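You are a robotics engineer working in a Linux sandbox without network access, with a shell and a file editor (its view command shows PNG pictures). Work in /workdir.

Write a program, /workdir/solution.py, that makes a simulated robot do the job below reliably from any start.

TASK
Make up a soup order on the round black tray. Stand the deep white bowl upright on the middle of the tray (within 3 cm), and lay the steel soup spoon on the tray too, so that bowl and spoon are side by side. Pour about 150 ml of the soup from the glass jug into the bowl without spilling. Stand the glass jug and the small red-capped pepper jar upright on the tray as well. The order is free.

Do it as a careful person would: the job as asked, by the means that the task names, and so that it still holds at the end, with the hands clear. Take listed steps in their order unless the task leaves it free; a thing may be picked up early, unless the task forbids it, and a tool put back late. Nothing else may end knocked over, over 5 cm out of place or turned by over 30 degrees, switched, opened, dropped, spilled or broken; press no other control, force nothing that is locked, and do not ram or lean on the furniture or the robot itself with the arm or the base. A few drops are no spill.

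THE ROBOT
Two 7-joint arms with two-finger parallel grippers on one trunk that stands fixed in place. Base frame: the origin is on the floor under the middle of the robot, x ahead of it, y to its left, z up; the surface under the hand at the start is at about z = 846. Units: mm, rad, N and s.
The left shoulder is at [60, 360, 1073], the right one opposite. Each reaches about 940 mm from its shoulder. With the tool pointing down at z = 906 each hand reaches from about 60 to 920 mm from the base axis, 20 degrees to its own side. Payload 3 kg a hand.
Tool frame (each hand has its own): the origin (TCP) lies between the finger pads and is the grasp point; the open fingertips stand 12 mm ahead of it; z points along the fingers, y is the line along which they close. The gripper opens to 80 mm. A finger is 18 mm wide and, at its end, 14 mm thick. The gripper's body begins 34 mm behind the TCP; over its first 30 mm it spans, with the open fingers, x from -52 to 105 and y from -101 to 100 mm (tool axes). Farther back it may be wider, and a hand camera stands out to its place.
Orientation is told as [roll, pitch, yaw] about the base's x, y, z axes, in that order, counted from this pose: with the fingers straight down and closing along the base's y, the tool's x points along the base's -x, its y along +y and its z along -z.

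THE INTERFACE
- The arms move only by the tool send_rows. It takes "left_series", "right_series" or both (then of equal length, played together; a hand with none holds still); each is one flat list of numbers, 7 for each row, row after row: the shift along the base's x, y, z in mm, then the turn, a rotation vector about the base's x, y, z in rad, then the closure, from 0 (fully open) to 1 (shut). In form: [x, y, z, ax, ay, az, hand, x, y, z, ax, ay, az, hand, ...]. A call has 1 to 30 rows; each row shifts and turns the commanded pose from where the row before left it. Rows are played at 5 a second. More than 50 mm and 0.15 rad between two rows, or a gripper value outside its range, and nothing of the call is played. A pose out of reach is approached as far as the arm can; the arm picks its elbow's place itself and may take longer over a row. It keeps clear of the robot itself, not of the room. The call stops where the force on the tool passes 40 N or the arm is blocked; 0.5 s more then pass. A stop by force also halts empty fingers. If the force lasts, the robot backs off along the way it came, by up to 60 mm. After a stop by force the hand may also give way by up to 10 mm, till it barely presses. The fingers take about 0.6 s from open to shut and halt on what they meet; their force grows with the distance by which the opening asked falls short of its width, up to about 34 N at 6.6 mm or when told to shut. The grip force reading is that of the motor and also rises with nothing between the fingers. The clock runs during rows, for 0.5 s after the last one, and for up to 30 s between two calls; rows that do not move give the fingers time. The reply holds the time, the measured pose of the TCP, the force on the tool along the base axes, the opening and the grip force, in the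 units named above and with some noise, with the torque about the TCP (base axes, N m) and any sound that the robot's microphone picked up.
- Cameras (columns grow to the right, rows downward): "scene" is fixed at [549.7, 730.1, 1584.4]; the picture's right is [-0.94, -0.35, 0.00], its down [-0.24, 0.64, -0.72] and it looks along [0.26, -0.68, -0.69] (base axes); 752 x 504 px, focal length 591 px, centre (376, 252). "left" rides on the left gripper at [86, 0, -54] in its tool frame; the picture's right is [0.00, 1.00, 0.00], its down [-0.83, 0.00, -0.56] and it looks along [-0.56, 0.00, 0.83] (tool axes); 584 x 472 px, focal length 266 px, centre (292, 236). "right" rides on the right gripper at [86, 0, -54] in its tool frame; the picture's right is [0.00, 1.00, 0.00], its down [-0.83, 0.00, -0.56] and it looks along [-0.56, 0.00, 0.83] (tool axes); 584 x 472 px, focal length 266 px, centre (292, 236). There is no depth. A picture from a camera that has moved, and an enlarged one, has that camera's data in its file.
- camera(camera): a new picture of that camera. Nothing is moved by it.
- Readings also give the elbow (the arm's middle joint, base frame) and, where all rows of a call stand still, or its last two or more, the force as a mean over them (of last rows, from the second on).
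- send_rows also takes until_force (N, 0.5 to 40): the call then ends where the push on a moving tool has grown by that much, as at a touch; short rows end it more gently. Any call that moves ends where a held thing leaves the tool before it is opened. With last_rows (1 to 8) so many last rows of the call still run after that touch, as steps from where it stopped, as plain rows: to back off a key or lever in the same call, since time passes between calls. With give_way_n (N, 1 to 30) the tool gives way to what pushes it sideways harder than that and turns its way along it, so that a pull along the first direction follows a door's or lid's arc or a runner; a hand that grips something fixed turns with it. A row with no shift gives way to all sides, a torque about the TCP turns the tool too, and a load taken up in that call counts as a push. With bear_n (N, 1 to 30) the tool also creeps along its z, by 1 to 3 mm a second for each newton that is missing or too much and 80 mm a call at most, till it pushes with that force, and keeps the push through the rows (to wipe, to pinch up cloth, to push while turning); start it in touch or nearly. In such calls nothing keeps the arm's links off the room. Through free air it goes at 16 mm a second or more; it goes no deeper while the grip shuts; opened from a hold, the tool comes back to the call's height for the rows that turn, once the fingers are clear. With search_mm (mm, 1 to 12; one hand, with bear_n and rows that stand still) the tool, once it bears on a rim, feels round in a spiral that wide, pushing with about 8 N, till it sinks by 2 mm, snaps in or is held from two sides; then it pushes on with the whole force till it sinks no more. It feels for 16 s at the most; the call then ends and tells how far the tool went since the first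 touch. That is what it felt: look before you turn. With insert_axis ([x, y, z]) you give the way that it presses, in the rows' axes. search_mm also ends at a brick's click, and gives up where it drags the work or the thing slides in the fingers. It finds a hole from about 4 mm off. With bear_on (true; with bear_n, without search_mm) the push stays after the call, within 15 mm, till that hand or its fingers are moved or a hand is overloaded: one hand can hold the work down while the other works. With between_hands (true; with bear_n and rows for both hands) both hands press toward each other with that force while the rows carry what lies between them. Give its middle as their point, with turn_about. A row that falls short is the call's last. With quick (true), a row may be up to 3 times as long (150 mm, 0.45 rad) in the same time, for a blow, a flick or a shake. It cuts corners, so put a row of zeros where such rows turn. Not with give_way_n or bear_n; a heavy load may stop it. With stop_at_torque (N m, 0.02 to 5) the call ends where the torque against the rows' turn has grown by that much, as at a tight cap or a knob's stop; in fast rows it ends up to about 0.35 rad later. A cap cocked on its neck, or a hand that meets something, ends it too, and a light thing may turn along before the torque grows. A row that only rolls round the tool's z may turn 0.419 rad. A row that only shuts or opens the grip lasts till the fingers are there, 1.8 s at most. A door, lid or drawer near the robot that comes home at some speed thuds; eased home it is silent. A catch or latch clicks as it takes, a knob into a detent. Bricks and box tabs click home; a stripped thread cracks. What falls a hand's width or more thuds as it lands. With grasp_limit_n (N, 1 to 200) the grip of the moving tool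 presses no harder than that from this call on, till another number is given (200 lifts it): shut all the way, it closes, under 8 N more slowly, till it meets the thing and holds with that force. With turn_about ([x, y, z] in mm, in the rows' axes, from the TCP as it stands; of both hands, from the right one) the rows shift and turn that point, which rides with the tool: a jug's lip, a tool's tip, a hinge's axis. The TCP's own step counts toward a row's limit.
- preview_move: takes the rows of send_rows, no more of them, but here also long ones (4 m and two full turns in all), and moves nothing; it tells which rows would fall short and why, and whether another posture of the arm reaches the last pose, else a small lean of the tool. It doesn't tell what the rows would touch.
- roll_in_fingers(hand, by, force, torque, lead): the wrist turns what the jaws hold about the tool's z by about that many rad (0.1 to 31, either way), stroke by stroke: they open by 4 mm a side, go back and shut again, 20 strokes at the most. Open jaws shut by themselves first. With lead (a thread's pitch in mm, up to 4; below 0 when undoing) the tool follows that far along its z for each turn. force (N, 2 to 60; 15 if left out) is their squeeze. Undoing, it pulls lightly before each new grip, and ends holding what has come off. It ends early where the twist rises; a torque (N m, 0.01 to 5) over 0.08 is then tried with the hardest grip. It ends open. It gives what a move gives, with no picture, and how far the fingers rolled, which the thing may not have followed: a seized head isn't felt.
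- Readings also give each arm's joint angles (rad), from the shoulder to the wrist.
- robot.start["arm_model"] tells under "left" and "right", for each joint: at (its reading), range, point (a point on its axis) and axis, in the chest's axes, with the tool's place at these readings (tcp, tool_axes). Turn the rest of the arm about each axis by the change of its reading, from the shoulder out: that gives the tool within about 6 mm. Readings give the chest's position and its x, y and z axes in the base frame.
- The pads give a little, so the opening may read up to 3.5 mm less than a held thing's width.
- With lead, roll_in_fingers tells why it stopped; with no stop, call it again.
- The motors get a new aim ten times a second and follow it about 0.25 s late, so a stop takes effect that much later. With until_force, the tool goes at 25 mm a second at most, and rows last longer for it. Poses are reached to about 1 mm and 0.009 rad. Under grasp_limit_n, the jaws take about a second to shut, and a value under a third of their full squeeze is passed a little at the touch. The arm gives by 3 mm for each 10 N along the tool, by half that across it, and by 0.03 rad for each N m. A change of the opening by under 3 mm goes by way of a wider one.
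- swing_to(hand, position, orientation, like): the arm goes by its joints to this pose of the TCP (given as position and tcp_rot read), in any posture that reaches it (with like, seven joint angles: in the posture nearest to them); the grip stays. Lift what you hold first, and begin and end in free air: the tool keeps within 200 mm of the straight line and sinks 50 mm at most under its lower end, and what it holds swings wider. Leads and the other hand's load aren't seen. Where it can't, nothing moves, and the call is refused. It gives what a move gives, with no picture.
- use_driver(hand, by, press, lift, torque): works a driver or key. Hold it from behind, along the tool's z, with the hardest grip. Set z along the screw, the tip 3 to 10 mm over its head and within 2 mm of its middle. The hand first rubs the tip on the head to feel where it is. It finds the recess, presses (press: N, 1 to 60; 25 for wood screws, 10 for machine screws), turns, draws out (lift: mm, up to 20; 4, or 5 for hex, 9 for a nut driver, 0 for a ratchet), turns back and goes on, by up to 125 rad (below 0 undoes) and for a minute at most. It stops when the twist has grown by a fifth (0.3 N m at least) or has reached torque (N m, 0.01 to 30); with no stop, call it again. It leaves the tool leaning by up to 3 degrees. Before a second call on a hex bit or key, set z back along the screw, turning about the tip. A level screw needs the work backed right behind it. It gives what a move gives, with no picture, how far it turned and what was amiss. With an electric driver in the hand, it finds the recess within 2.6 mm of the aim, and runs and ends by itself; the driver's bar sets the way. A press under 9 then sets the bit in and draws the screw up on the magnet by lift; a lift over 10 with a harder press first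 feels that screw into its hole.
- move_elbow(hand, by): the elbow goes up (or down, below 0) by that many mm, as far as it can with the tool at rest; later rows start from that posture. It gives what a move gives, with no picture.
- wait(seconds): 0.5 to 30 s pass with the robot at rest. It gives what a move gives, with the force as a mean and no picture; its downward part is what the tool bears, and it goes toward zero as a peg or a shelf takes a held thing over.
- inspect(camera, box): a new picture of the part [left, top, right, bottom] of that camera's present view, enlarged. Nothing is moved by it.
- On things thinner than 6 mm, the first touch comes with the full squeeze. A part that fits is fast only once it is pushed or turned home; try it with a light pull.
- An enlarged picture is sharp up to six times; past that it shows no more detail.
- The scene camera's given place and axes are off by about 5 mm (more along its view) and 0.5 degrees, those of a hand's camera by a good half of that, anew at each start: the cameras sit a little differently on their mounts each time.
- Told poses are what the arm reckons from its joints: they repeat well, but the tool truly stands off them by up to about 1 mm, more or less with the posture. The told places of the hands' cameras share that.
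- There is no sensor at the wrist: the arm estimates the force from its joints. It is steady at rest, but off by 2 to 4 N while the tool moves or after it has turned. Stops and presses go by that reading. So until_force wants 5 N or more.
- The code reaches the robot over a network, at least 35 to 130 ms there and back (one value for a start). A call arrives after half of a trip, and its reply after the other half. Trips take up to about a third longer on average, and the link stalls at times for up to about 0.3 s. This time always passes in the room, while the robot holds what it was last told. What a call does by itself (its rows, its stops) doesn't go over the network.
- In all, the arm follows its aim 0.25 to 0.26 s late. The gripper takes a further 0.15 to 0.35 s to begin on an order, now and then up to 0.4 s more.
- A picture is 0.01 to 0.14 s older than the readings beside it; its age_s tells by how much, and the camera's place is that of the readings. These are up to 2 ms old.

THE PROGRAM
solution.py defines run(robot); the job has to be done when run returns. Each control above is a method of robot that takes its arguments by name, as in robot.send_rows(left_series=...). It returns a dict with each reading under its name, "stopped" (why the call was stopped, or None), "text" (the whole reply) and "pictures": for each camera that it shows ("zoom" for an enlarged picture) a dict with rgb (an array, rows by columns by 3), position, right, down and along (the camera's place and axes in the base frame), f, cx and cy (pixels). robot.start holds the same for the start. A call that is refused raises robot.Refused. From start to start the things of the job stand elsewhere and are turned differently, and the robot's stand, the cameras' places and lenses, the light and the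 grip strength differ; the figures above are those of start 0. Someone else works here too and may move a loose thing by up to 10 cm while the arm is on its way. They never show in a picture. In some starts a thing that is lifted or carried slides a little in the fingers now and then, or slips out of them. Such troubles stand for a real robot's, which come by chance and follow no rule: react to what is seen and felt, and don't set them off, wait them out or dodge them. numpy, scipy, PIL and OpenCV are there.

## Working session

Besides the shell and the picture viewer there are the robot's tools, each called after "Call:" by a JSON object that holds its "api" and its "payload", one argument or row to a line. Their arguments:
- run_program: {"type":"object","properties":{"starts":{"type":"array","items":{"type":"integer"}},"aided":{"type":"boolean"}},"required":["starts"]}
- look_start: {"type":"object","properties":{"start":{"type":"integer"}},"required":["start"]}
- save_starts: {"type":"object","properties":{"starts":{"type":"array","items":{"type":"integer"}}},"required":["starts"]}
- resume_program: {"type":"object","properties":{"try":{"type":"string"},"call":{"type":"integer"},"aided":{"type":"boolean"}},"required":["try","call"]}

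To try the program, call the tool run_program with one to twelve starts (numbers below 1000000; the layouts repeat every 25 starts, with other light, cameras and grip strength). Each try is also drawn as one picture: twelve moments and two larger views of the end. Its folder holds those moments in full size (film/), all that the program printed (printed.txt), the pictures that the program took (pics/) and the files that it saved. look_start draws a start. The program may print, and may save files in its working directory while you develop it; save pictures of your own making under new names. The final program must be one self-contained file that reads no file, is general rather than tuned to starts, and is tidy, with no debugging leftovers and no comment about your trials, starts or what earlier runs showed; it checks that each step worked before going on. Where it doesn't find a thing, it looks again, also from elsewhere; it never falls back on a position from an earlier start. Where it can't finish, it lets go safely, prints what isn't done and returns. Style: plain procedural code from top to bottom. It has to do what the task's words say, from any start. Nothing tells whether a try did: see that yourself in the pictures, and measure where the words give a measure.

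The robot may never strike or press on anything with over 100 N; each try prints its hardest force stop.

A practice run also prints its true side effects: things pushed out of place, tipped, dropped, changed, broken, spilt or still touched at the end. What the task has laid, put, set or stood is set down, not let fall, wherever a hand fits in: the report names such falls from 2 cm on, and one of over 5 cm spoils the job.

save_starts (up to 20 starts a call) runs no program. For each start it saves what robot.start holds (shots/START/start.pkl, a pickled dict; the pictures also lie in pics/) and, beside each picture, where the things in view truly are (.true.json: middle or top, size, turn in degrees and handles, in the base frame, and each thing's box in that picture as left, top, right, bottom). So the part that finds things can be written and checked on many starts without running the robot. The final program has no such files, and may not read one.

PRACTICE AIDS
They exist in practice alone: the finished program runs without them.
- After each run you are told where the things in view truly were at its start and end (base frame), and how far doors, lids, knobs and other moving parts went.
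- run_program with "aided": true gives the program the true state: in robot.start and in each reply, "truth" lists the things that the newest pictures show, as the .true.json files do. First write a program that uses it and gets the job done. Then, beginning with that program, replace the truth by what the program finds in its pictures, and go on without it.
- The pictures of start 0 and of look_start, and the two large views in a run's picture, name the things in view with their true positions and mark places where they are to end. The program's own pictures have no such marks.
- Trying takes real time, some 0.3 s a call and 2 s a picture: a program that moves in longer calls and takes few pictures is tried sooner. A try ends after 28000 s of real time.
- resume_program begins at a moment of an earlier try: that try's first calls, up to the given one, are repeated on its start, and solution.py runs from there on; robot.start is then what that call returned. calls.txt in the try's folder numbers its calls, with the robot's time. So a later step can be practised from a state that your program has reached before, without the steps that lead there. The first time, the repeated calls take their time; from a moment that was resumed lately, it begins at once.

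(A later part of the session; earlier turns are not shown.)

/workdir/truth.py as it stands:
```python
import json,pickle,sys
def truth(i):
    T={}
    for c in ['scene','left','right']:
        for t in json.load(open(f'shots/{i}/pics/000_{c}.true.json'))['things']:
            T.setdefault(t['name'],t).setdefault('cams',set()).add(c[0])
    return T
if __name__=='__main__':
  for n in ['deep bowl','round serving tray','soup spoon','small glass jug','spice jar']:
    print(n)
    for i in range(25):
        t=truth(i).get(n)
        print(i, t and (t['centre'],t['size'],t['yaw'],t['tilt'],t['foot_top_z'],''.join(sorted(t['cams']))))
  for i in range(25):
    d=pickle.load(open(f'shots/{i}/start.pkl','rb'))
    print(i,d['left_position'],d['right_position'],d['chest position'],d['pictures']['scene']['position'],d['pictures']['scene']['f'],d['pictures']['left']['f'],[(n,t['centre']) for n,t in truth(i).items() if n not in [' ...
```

View /workdir/v/left0.png

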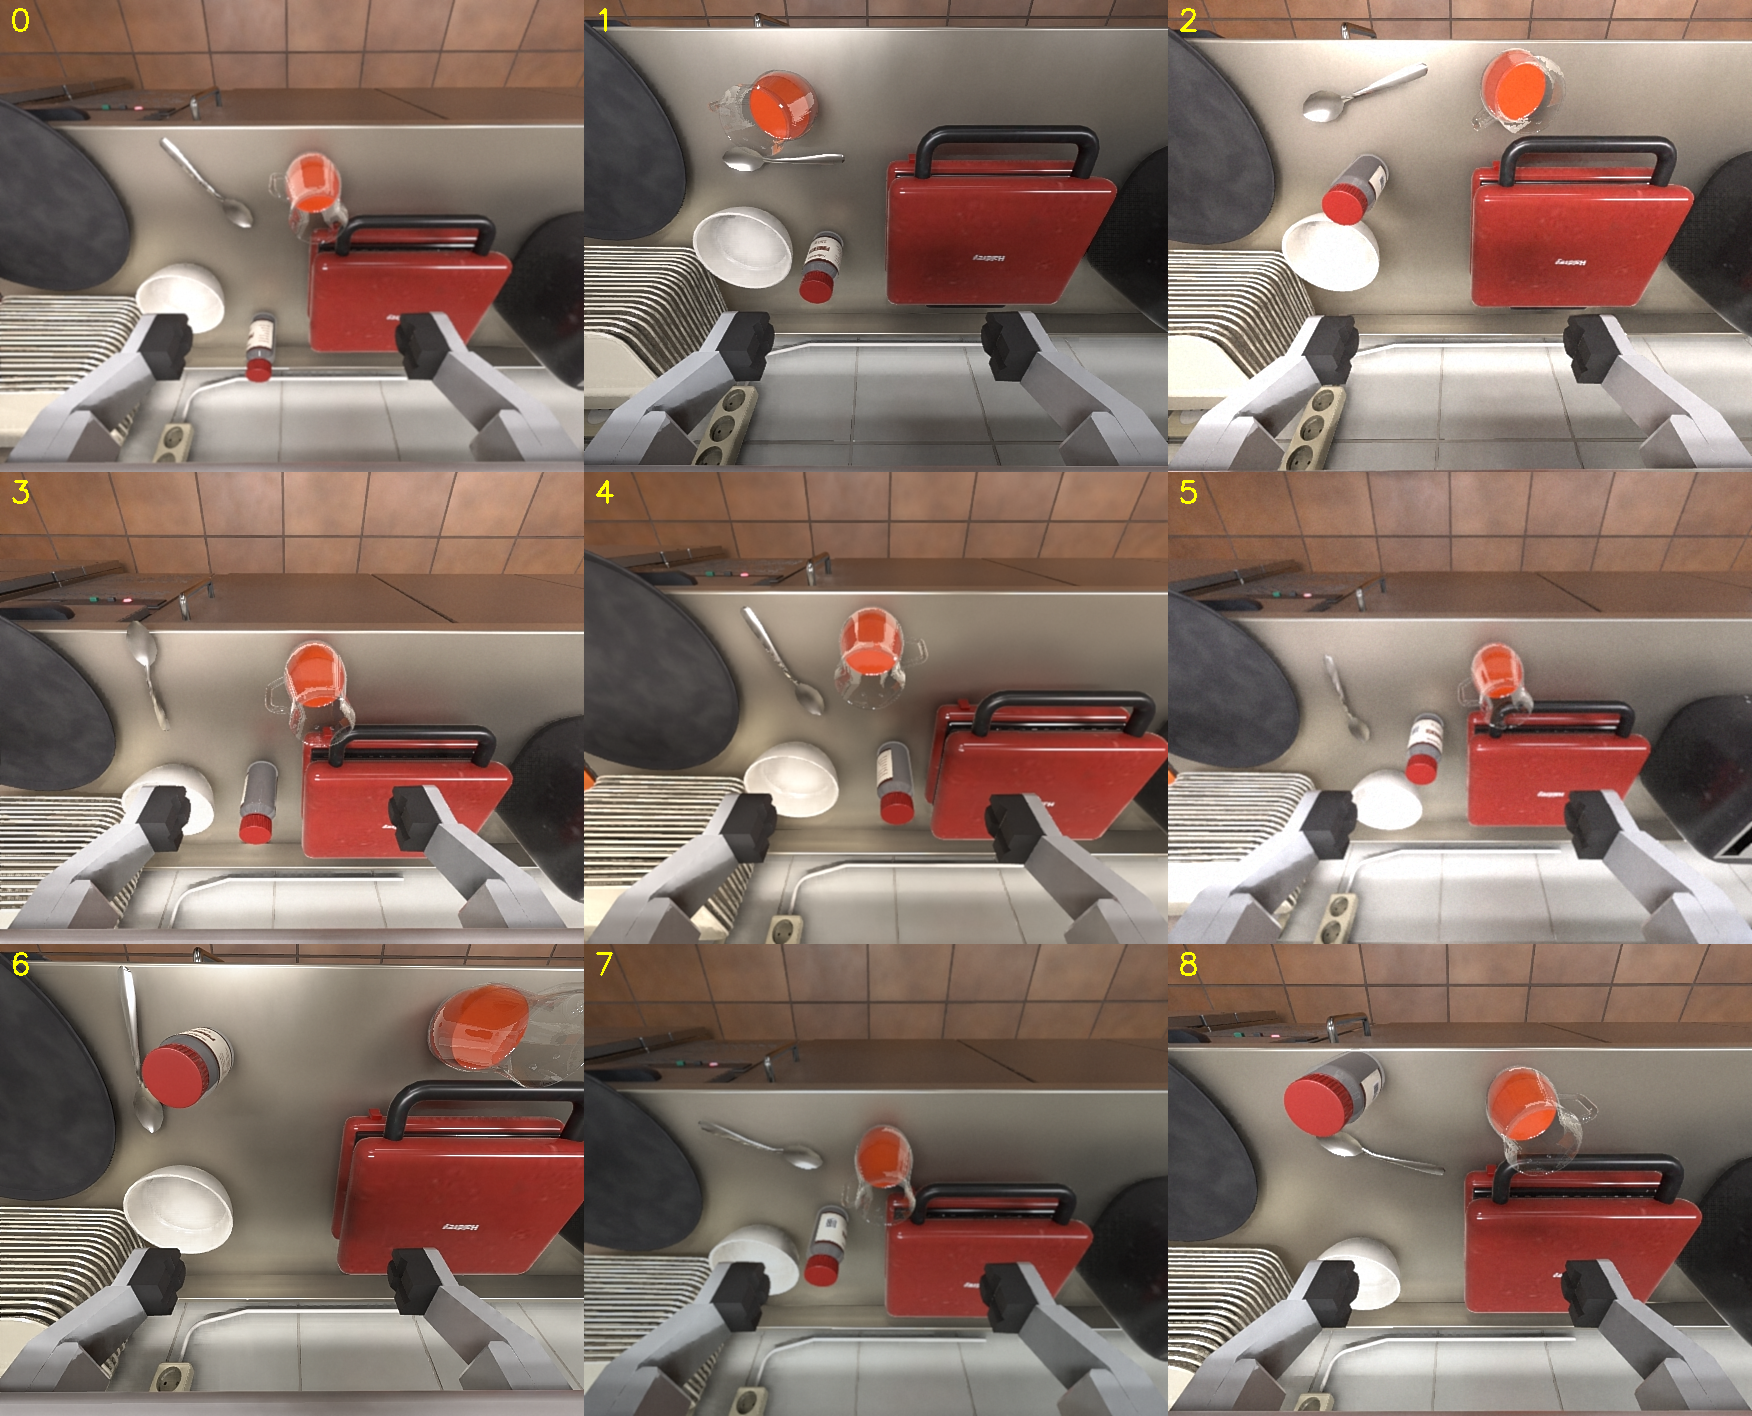

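View /workdir/v/left1.png

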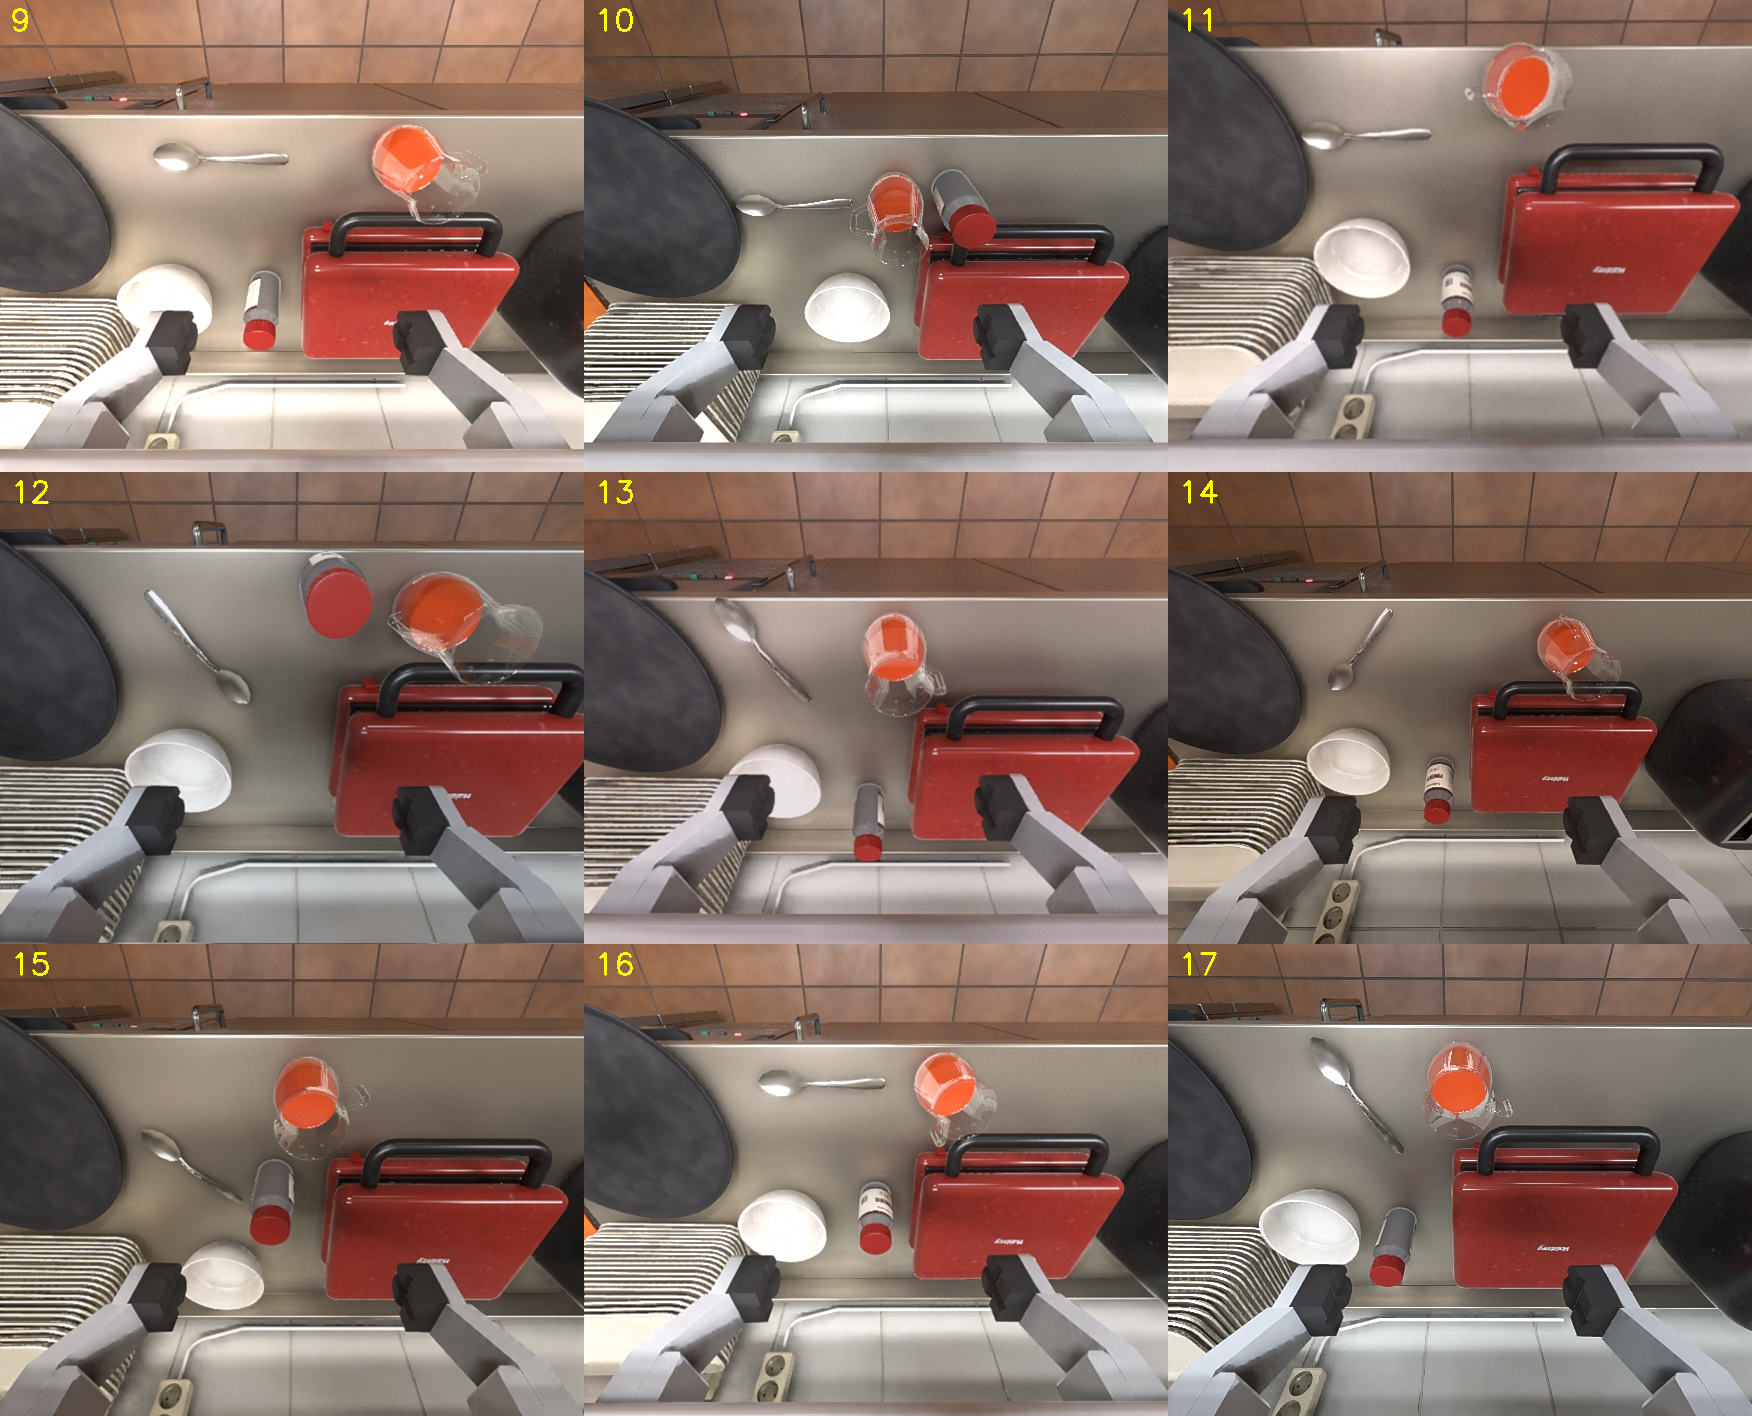

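```bash
cd /workdir; cat > lib0.py <<'E'
import numpy as np, cv2, pickle
from scipy.spatial.transform import Rotation as Rot
R0=np.diag([-1.,1,-1])
S={}
def upd(r):
    for k,v in r.items():
        if k!='pictures': S[k]=v
    return r
def pose(h):
    return np.array(S[h+'_position']), Rot.from_euler('xyz',S[h+'_tcp_rot']).as_matrix()@R0
def move(robot,h,p,R,g=0,step=40,ast=0.14,**kw):
    p0,Ra=pose(h)
    d=np.array(p,float)-p0; w=Rot.from_matrix(R@Ra.T).as_rotvec()
    n=int(max(1,np.ceil(np.linalg.norm(d)/step),np.ceil(np.linalg.norm(w)/ast)))
    rows=[[*(d/n),*(w/n),g]]*n
    for i in range(0,n,30):
        r=upd(robot.send_rows(**{h+'_series':[float(x) for row in rows[i:i+30] for x in row]},**kw))
        if r['stopped']: print('STOP',r['stopped']); break
    return r
def Rz(a): return Rot.from_euler('z',a,degrees=True).as_matrix()
def Ry(a): return Rot.from_euler('y',a,degrees=True).as_matrix()
def Rx(a): return Rot.from_euler('x',a,degrees=True).as_matrix()
def proj(c,P):
    d=np.asarray(P,float)-c['position']; z=d@c['along']
    return np.stack([c['cx']+c['f']*(d@c['right'])/z,c['cy']+c['f']*(d@c['down'])/z],-1)
def zoom(robot,cam,c,P,rad):
    u=proj(c,P); r=rad*c['f']/((np.asarray(P)-c['position'])@c['along'])
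    H,W=c['rgb'].shape[:2]
    return robot.inspect(camera=cam,box=[int(max(0,u[0]-r)),int(max(0,u[1]-r)),int(min(W,u[0]+r)),int(min(H,u[1]+r))])
E
cat lib0.py > solution.py; cat >> solution.py <<'E'
def run(robot):
    upd(robot.start)
    print(robot.start['truth'])
    out=[]
    J=np.array([608,338,924.])
    sc=robot.start['pictures']['scene']
    r=zoom(robot,'scene',sc,J,110); print(r['text'], {k:v for k,v in r['pictures']['zoom'].items() if k!='rgb'}, r['pictures']['zoom']['rgb'].shape, r['pictures'].keys()); out.append(r['pictures']['zoom'])
    # level side view of the jug
    for yaw,el,dist in [(-22,0,260),(-22,35,260),(30,10,260),(0,88,250)]:
        R=Rz(yaw)@Ry(-(90-34-el))@R0
        al=R@np.array([-.563,0,.8265])
        p=J-al*dist-R@np.array([86,0,-54.])
        if el==0: move(robot,'left',[400,340,1200],R)
        if el==88: move(robot,'left',[400,340,1200],R)
        r=move(robot,'left',p,R); print(r['text']); print(r.get('pictures',{}).keys())
        c=robot.camera(camera='left')['pictures']['left']; out.append(c)
        out.append(zoom(robot,'left',c,J,100)['pictures']['zoom'])
        out.append(robot.camera(camera='scene')['pictures']['scene'])
    pickle.dump(out,open('out.pkl','wb'))
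E
```

```text
(no output)
```

Call:
{"api": "run_program", "payload": {
  "starts": [0],
  "aided": true
}}

```text
start 0: the program ran to its end; ended at 14 s after 19 calls; force stops 0; side effects: none; picture: runs/003_start0/film.png
truly, at the start (base frame, mm): deep bowl middle [855.0, 104.0, 883.0], turned -90.0 degrees; round serving tray middle [670.0, -155.0, 859.0], turned -90.0 degrees; soup spoon middle [633.0, 184.0, 858.0], turned 40.0 degrees; small glass jug middle [608.0, 338.0, 924.0], turned -112.0 degrees; spice jar middle [977.0, 251.0, 917.0], turned -20.0 degrees; sandwich press switch middle [699.0, 390.0, 878.0], turned to -7.0 degrees (shut -7.0, open 7.0); oblong plate middle [971.0, -150.0, 1053.0], turned -89.0 degrees; oblong plate middle [973.0, -147.0, 1042.0], turned -89.0 degrees; oblong plate middle [973.0, -150.0, 1032.0], turned -89.0 degrees; oblong plate middle [973.0, -147.0, 1021.0], turned -91.0 degrees; oblong plate middle [970.0, -149.0, 1010.0], turned -91.0 degrees; sandwich press plate middle [813.0, 500.0, 943.0], turned to -0.0 degrees (shut 0.0, open 100.0); oblong plate middle [974.0, -147.0, 1000.0], turned -91.0 degrees; oblong plate middle [973.0, -148.0, 989.0], turned -91.0 degrees; oblong plate middle [973.0, -148.0, 979.0], turned -91.0 degrees; oblong plate middle [973.0, -149.0, 968.0], turned -90.0 degrees
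truly, at the end (base frame, mm): deep bowl middle [855.0, 104.0, 883.0], turned -90.0 degrees; round serving tray middle [670.0, -155.0, 859.0], turned -90.0 degrees; soup spoon middle [633.0, 184.0, 858.0], turned 40.0 degrees; small glass jug middle [608.0, 338.0, 924.0], turned -112.0 degrees; spice jar middle [977.0, 251.0, 917.0], turned -20.0 degrees; sandwich press switch middle [699.0, 390.0, 878.0], turned to -7.0 degrees (shut -7.0, open 7.0); sandwich press plate middle [813.0, 500.0, 943.0], turned to -0.0 degrees (shut 0.0, open 100.0); sandwich press middle [836.0, 500.0, 884.0], turned -90.0 degrees; oblong plate middle [971.0, -150.0, 1053.0], turned -89.0 degrees; oblong plate middle [973.0, -147.0, 1042.0], turned -89.0 degrees; oblong plate middle [973.0, -150.0, 1032.0], turned -89.0 degrees; oblong plate middle [973.0, -147.0, 1021.0], turned -91.0 degrees; oblong plate middle [970.0, -149.0, 1010.0], turned -91.0 degrees; oblong plate middle [974.0, -147.0, 1000.0], turned -91.0 degrees; oblong plate middle [973.0, -148.0, 989.0], turned -91.0 degrees; oblong plate middle [973.0, -148.0, 979.0], turned -91.0 degrees
truly, parts that move: sandwich press switch turns from -7 (shut) to 7 (open) degrees: -7 at the start, -7 to -7 on the way, -7 at the end; sandwich press plate turns from 0 (shut) to 100 (open) degrees: -0 at the start, -0 to -0 on the way, -0 at the end
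a turn about the tool's z of: [1.222, -5.76]
chest position: [-0.2, -0.3, 1072.9]
chest axes: [[1.0, 0.0, 0.0002], [0.0, 1.0, 0.0001], [-0.0002, -0.0001, 1.0]]
dict_keys([])
t: 6.3
left_position: [501.9, 380.3, 1052.4]
left_tcp_rot: [-0.002, -0.36, -0.377]
left_force: [-1.2, -1.8, -1.2]
left_moment: [0.14, 0.04, 0.05]
left_gripper_width: 79.9
left_grip_force: 0.1
left_joint angles: [-0.435, -0.459, 0.365, 2.653, 0.532, 0.658, -0.838]
left_elbow: [8.0, 303.0, 1390.1]
right_position: [612.7, -261.6, 1194.3]
right_tcp_rot: [0.0, 0.0, 0.0]
right_force: [-1.3, -0.9, 1.0]
right_moment: [0.15, -0.07, 0.07]
right_gripper_width: 79.9
right_grip_force: 0.0
right_joint angles: [0.093, -0.005, 0.084, 1.758, 0.0, 1.389, 0.175]
right_elbow: [139.9, -345.9, 1389.1]
left joints allow a turn about the tool's z of: [4.014, -3.316]
chest position: [-0.1, -0.1, 1072.9]
chest axes: [[1.0, 0.0, 0.0001], [0.0, 1.0, -0.0001], [-0.0001, 0.0001, 1.0]]
dict_keys([])
t: 8.8
left_position: [471.2, 258.8, 992.0]
left_tcp_rot: [0.005, -0.806, 0.52]
left_force: [-1.7, -1.6, 0.8]
left_moment: [0.09, -0.04, 0.12]
left_gripper_width: 79.9
left_grip_force: 0.0
left_joint angles: [-0.754, -0.909, 1.45, 2.859, 0.798, 0.187, 0.517]
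left_elbow: [-60.9, 133.9, 1274.9]
right_position: [612.8, -262.2, 1194.1]
right_tcp_rot: [0.0, 0.0, 0.0]
right_force: [-1.0, -0.5, -0.8]
right_moment: [0.08, 0.0, 0.13]
right_gripper_width: 79.9
right_grip_force: 0.1
right_joint angles: [0.091, -0.005, 0.084, 1.758, 0.0, 1.389, 0.175]
right_elbow: [139.9, -345.9, 1389.1]
left joints allow a turn about the tool's z of: [5.585, -1.92]
chest position: [0.0, -0.4, 1072.9]
chest axes: [[1.0, 0.0, 0.0], [0.0, 1.0, 0.0002], [0.0, -0.0002, 1.0]]
dict_keys([])
t: 13.9
left_position: [642.0, 337.3, 1082.4]
left_tcp_rot: [0.002, 0.557, 0.005]
left_force: [1.1, -1.8, 3.9]
left_moment: [0.28, -0.02, -0.2]
left_gripper_width: 79.9
left_grip_force: 0.0
left_joint angles: [-0.483, 0.616, 0.744, 1.283, -0.274, 1.936, 0.253]
left_elbow: [291.1, 419.0, 1296.0]
right_position: [612.4, -261.9, 1194.4]
right_tcp_rot: [0.0, 0.0, 0.0]
right_force: [-1.7, -1.7, 0.0]
right_moment: [0.13, -0.07, -0.12]
right_gripper_width: 79.9
right_grip_force: 0.0
right_joint angles: [0.093, -0.005, 0.084, 1.758, 0.0, 1.389, 0.175]
right_elbow: [139.2, -345.9, 1388.8]
left joints allow a turn about the tool's z of: [4.363, -1.92]
chest position: [-0.3, -0.2, 1072.9]
chest axes: [[1.0, -0.0001, 0.0003], [0.0001, 1.0, 0.0], [-0.0003, 0.0, 1.0]]
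dict_keys([])
```

```bash
cd /workdir; ls runs runs/003_start0 runs/003_start0/pics; cat runs/003_start0/calls.txt | cut -c1-200; sed -n 2,45p runs/003_start0/printed.txt | cut -c1-400; python3 -c "
import pickle,cv2,numpy as np
o=pickle.load(open('runs/003_start0/out.pkl','rb'))
print([c['rgb'].shape for c in o])
z=[cv2.resize(o[i]['rgb'][:,:,::-1],(640,640)) for i in (0,2,5,8,11,1)]
cv2.imwrite('v/a.png',np.vstack([np.hstack(z[:3]),np.hstack(z[3:])]))
"
```

```text
runs:
003_start0

runs/003_start0:
calls.txt
film
film.png
out.pkl
pics
printed.txt
solution.py

runs/003_start0/pics:
000_left.json
000_left.png
000_right.json
000_right.png
000_scene.json
000_scene.png
001_zoom.json
001_zoom.png
004_left.json
004_left.png
005_zoom.json
005_zoom.png
006_scene.json
006_scene.png
008_left.json
008_left.png
009_zoom.json
009_zoom.png
010_scene.json
010_scene.png
012_left.json
012_left.png
013_zoom.json
013_zoom.png
014_scene.json
014_scene.png
017_left.json
017_left.png
019_zoom.json
019_zoom.png
020_scene.json
020_scene.png
1 0.1 s inspect
2 2.3 s send_rows
3 4.4 s send_rows
4 4.5 s camera
5 4.6 s inspect
6 4.7 s camera
7 6.3 s send_rows
8 6.3 s camera
9 6.4 s inspect
10 6.5 s camera
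11 8.8 s send_rows
12 8.9 s camera
13 8.9 s inspect
14 9.0 s camera
15 12.0 s send_rows
16 13.9 s send_rows
17 14.1 s camera
18 14.1 s inspect
19 14.2 s camera
2.95 times; it has an f, cx and cy of its own {'position': array([ 549.7,  730.1, 1584.4]), 'right': array([-0.9352, -0.3541,  0.    ]), 'down': array([-0.244 ,  0.6445, -0.7247]), 'along': array([ 0.2566, -0.6777, -0.6891]), 'f': 1742.3, 'cx': 177.1, 'cy': -238.7, 'age_s': 0.035} (504, 752, 3) dict_keys(['zoom'])
t: 4.4
left_position: [453.2, 401.2, 964.2]
left_tcp_rot: [0.0, -0.974, -0.382]
left_force: [-2.0, -0.9, 1.1]
left_moment: [0.04, 0.1, 0.38]
left_gripper_width: 79.9
left_grip_force: 0.1
left_joint angles: [-0.176, -0.384, 0.019, 2.89, 2.079, 0.513, -2.459]
left_elbow: [18.9, 351.1, 1397.0]
right_position: [612.6, -261.9, 1194.3]
right_tcp_rot: [0.0, 0.0, 0.0]
right_force: [-1.1, -1.0, -0.4]
right_moment: [0.14, 0.08, -0.07]
right_gripper_width: 79.9
right_grip_force: 0.1
right_joint angles: [0.093, -0.005, 0.084, 1.758, 0.0, 1.389, 0.175]
right_elbow: [139.9, -345.9, 1389.1]
left joints allow a turn about the tool's z of: [1.222, -5.76]
chest position: [-0.2, -0.3, 1072.9]
chest axes: [[1.0, 0.0, 0.0002], [0.0, 1.0, 0.0001], [-0.0002, -0.0001, 1.0]]
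dict_keys([])
t: 6.3
left_position: [501.9, 380.3, 1052.4]
left_tcp_rot: [-0.002, -0.36, -0.377]
left_force: [-1.2, -1.8, -1.2]
left_moment: [0.14, 0.04, 0.05]
left_gripper_width: 79.9
left_grip_force: 0.1
left_joint angles: [-0.435, -0.459, 0.365, 2.653, 0.532, 0.658, -0.838]
left_elbow: [8.0, 303.0, 1390.1]
right_position: [612.7, -261.6, 1194.3]
right_tcp_rot: [0.0, 0.0, 0.0]
right_force: [-1.3, -0.9, 1.0]
right_moment: [0.15, -0.07, 0.07]
right_gripper_width: 79.9
right_grip_force: 0.0
right_joint angles: [0.093, -0.005, 0.084, 1.758, 0.0, 1.389, 0.175]
right_elbow: [139.9, -345.9, 1389.1]
left joints allow a turn about the tool's z of: [4.014, -3.316]
chest position: [-0.1, -0.1, 1072.9]
chest axes: [[1.0, 0.0, 0.0001], [0.0, 1.0, -0.0001], [-0.0001, 0.0001, 1.0]]
dict_keys([])
t: 8.8
[(504, 752, 3), (472, 584, 3), (472, 584, 3), (504, 752, 3), (472, 584, 3), (472, 584, 3), (504, 752, 3), (472, 584, 3), (472, 584, 3), (504, 752, 3), (472, 584, 3), (472, 584, 3), (504, 752, 3)]
```

View /workdir/v/a.png

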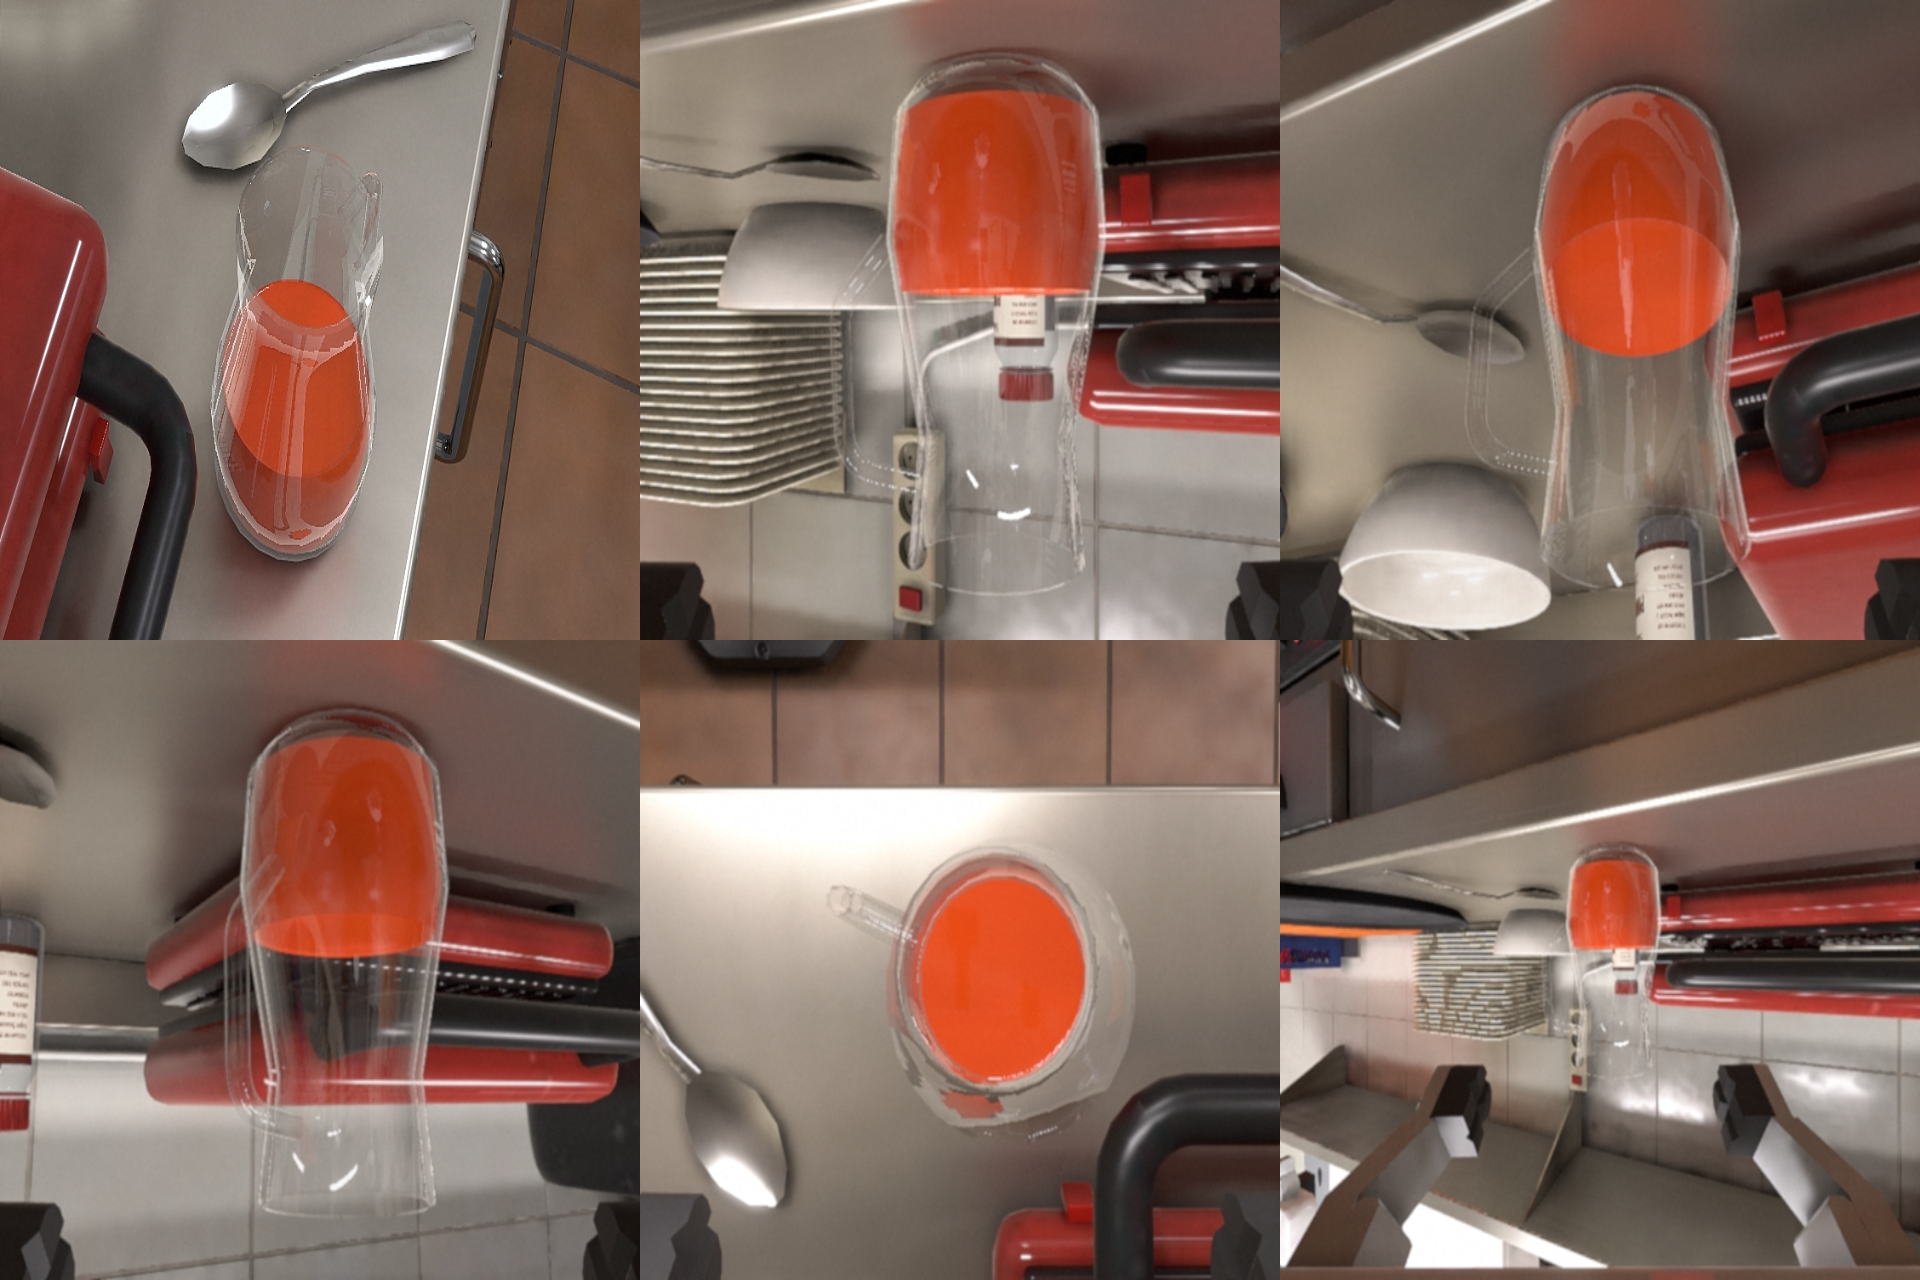

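View /workdir/runs/003_start0/film.png

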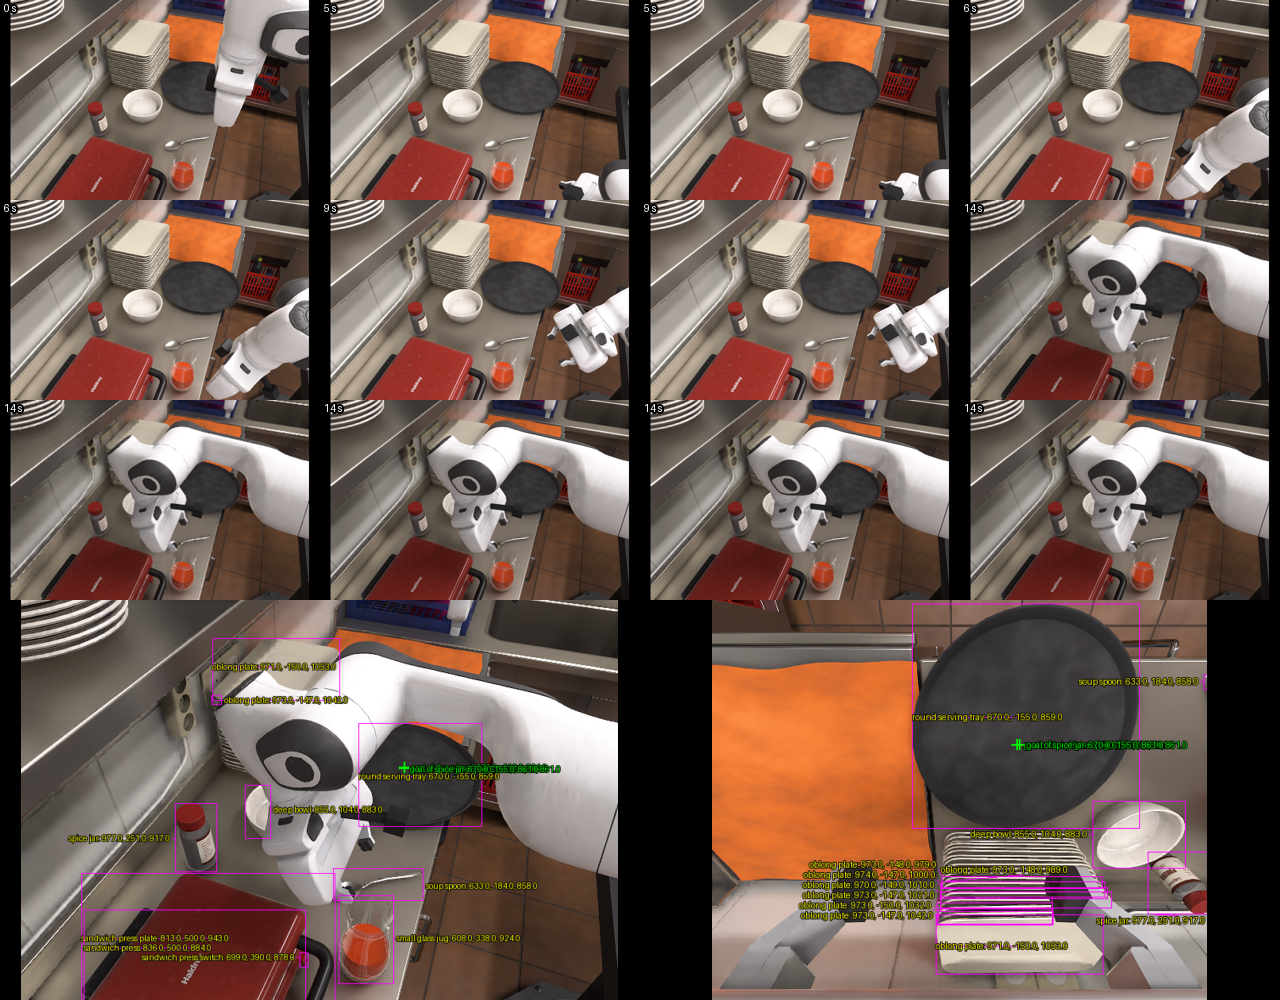

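```bash
cd /workdir; cat > m1.py <<'E'
import pickle,cv2,numpy as np
from lib0 import *
o=pickle.load(open('runs/003_start0/out.pkl','rb'))
a=np.radians(-112); A=np.array([608-11*np.cos(a),338-11*np.sin(a),850])
ims=[]
for i in (2,8):
    c=o[i]; d=A-c['position']; d[2]=0; d/=np.linalg.norm(d); s=np.array([d[1],-d[0],0])
    k=6
    U,V=np.meshgrid(np.arange(-75*k,75*k)/k,np.arange(165*k,-15*k,-1)/k)
    P=A+U[...,None]*s+V[...,None]*np.array([0,0,1.])
    uv=proj(c,P).astype(np.float32)-0.5
    im=cv2.remap(c['rgb'][:,:,::-1],uv[...,0],uv[...,1],cv2.INTER_CUBIC)
    for z in range(0,161,10):
        for u in range(-70,71,10): cv2.circle(im,((u+75)*k,(165-z)*k),1,(255,0,0),-1)
        cv2.putText(im,str(z),(0,(165-z)*k),0,.5,(0,255,255),1)
    for u in range(-70,71,10): cv2.putText(im,str(u),((u+75)*k-10,1070),0,.5,(0,255,255),1)
    ims.append(im); print(c['position'])
cv2.imwrite('v/a.png',np.hstack(ims))
E
python3 m1.py
```

```text
[366.5 437.1 923.1]
[385.6 211.2 967.1]
```

View /workdir/v/a.png

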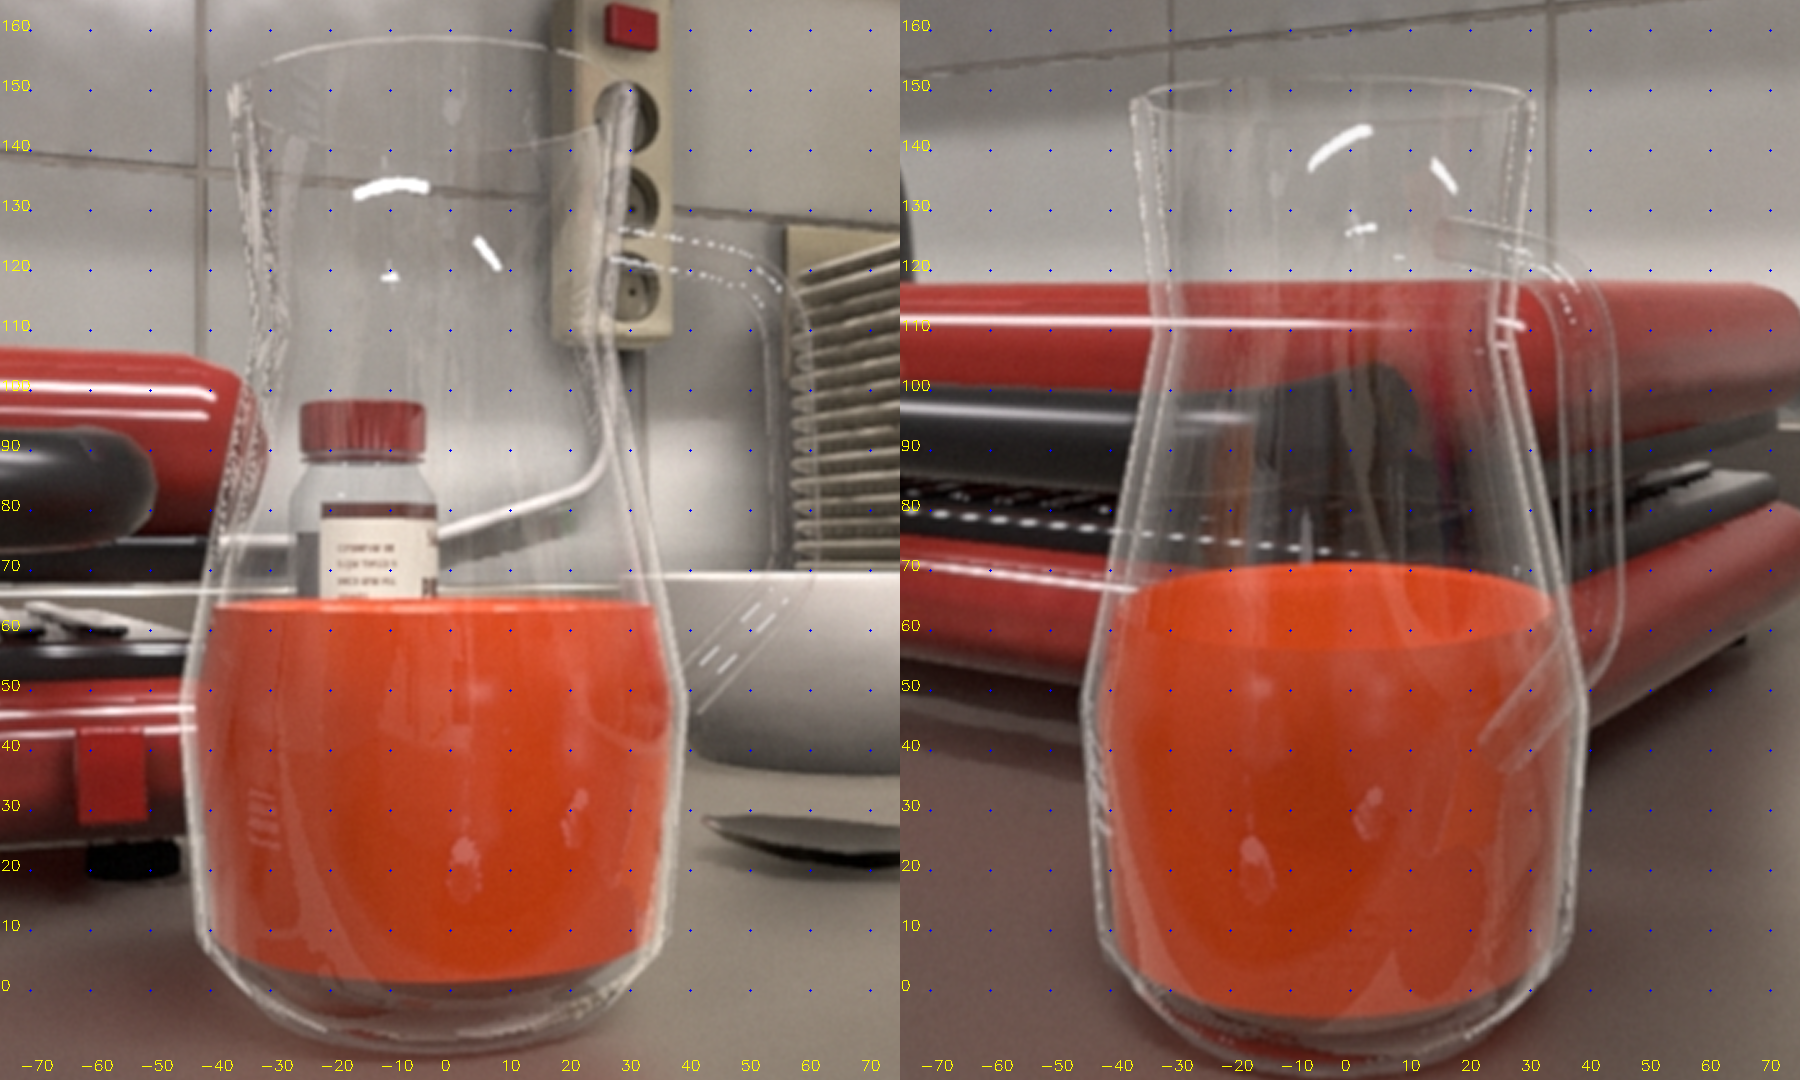

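```bash
cd /workdir; cat > m2.py <<'E'
import pickle,cv2,numpy as np,itertools
from lib0 import *
from truth import truth
B={'counter':[535,1135,-440,1500,849,850],'shelf':[820,1135,-900,1500,1310,1350],'plates':[870,1076,-400,-98,850,1067],'press':[700,975,240,560,850,967],'handle':[640,700,290,510,922,948],'wall':[1135,1136,-900,1500,850,1310],'toaster':[680,1000,660,960,850,1060]}
ims=[]
for i in (7,5,12,18):
    d=pickle.load(open(f'shots/{i}/start.pkl','rb')); c=d['pictures']['scene']
    off=np.array(truth(i)['round serving tray']['centre'])-[670,-255,859]
    k=1.3
    im=cv2.resize(c['rgb'][:,:,::-1],None,fx=k,fy=k)
    for b in B.values():
        C=list(itertools.product(b[0:2],b[2:4],b[4:6]))
        for p,q in itertools.combinations(C,2):
            if sum(np.array(p)!=q)==1:
                P=np.linspace(p,q,150)+off
                P=P[(P-c['position'])@c['along']>50]
                for u in proj(c,P)*k: cv2.circle(im,(int(u[0]),int(u[1])),1,(0,255,0),-1)
    ims.append(im)
cv2.imwrite('v/a.png',np.vstack([np.hstack(ims[:2]),np.hstack(ims[2:])]))
E
python3 m2.py
```

```text
(no output)
```

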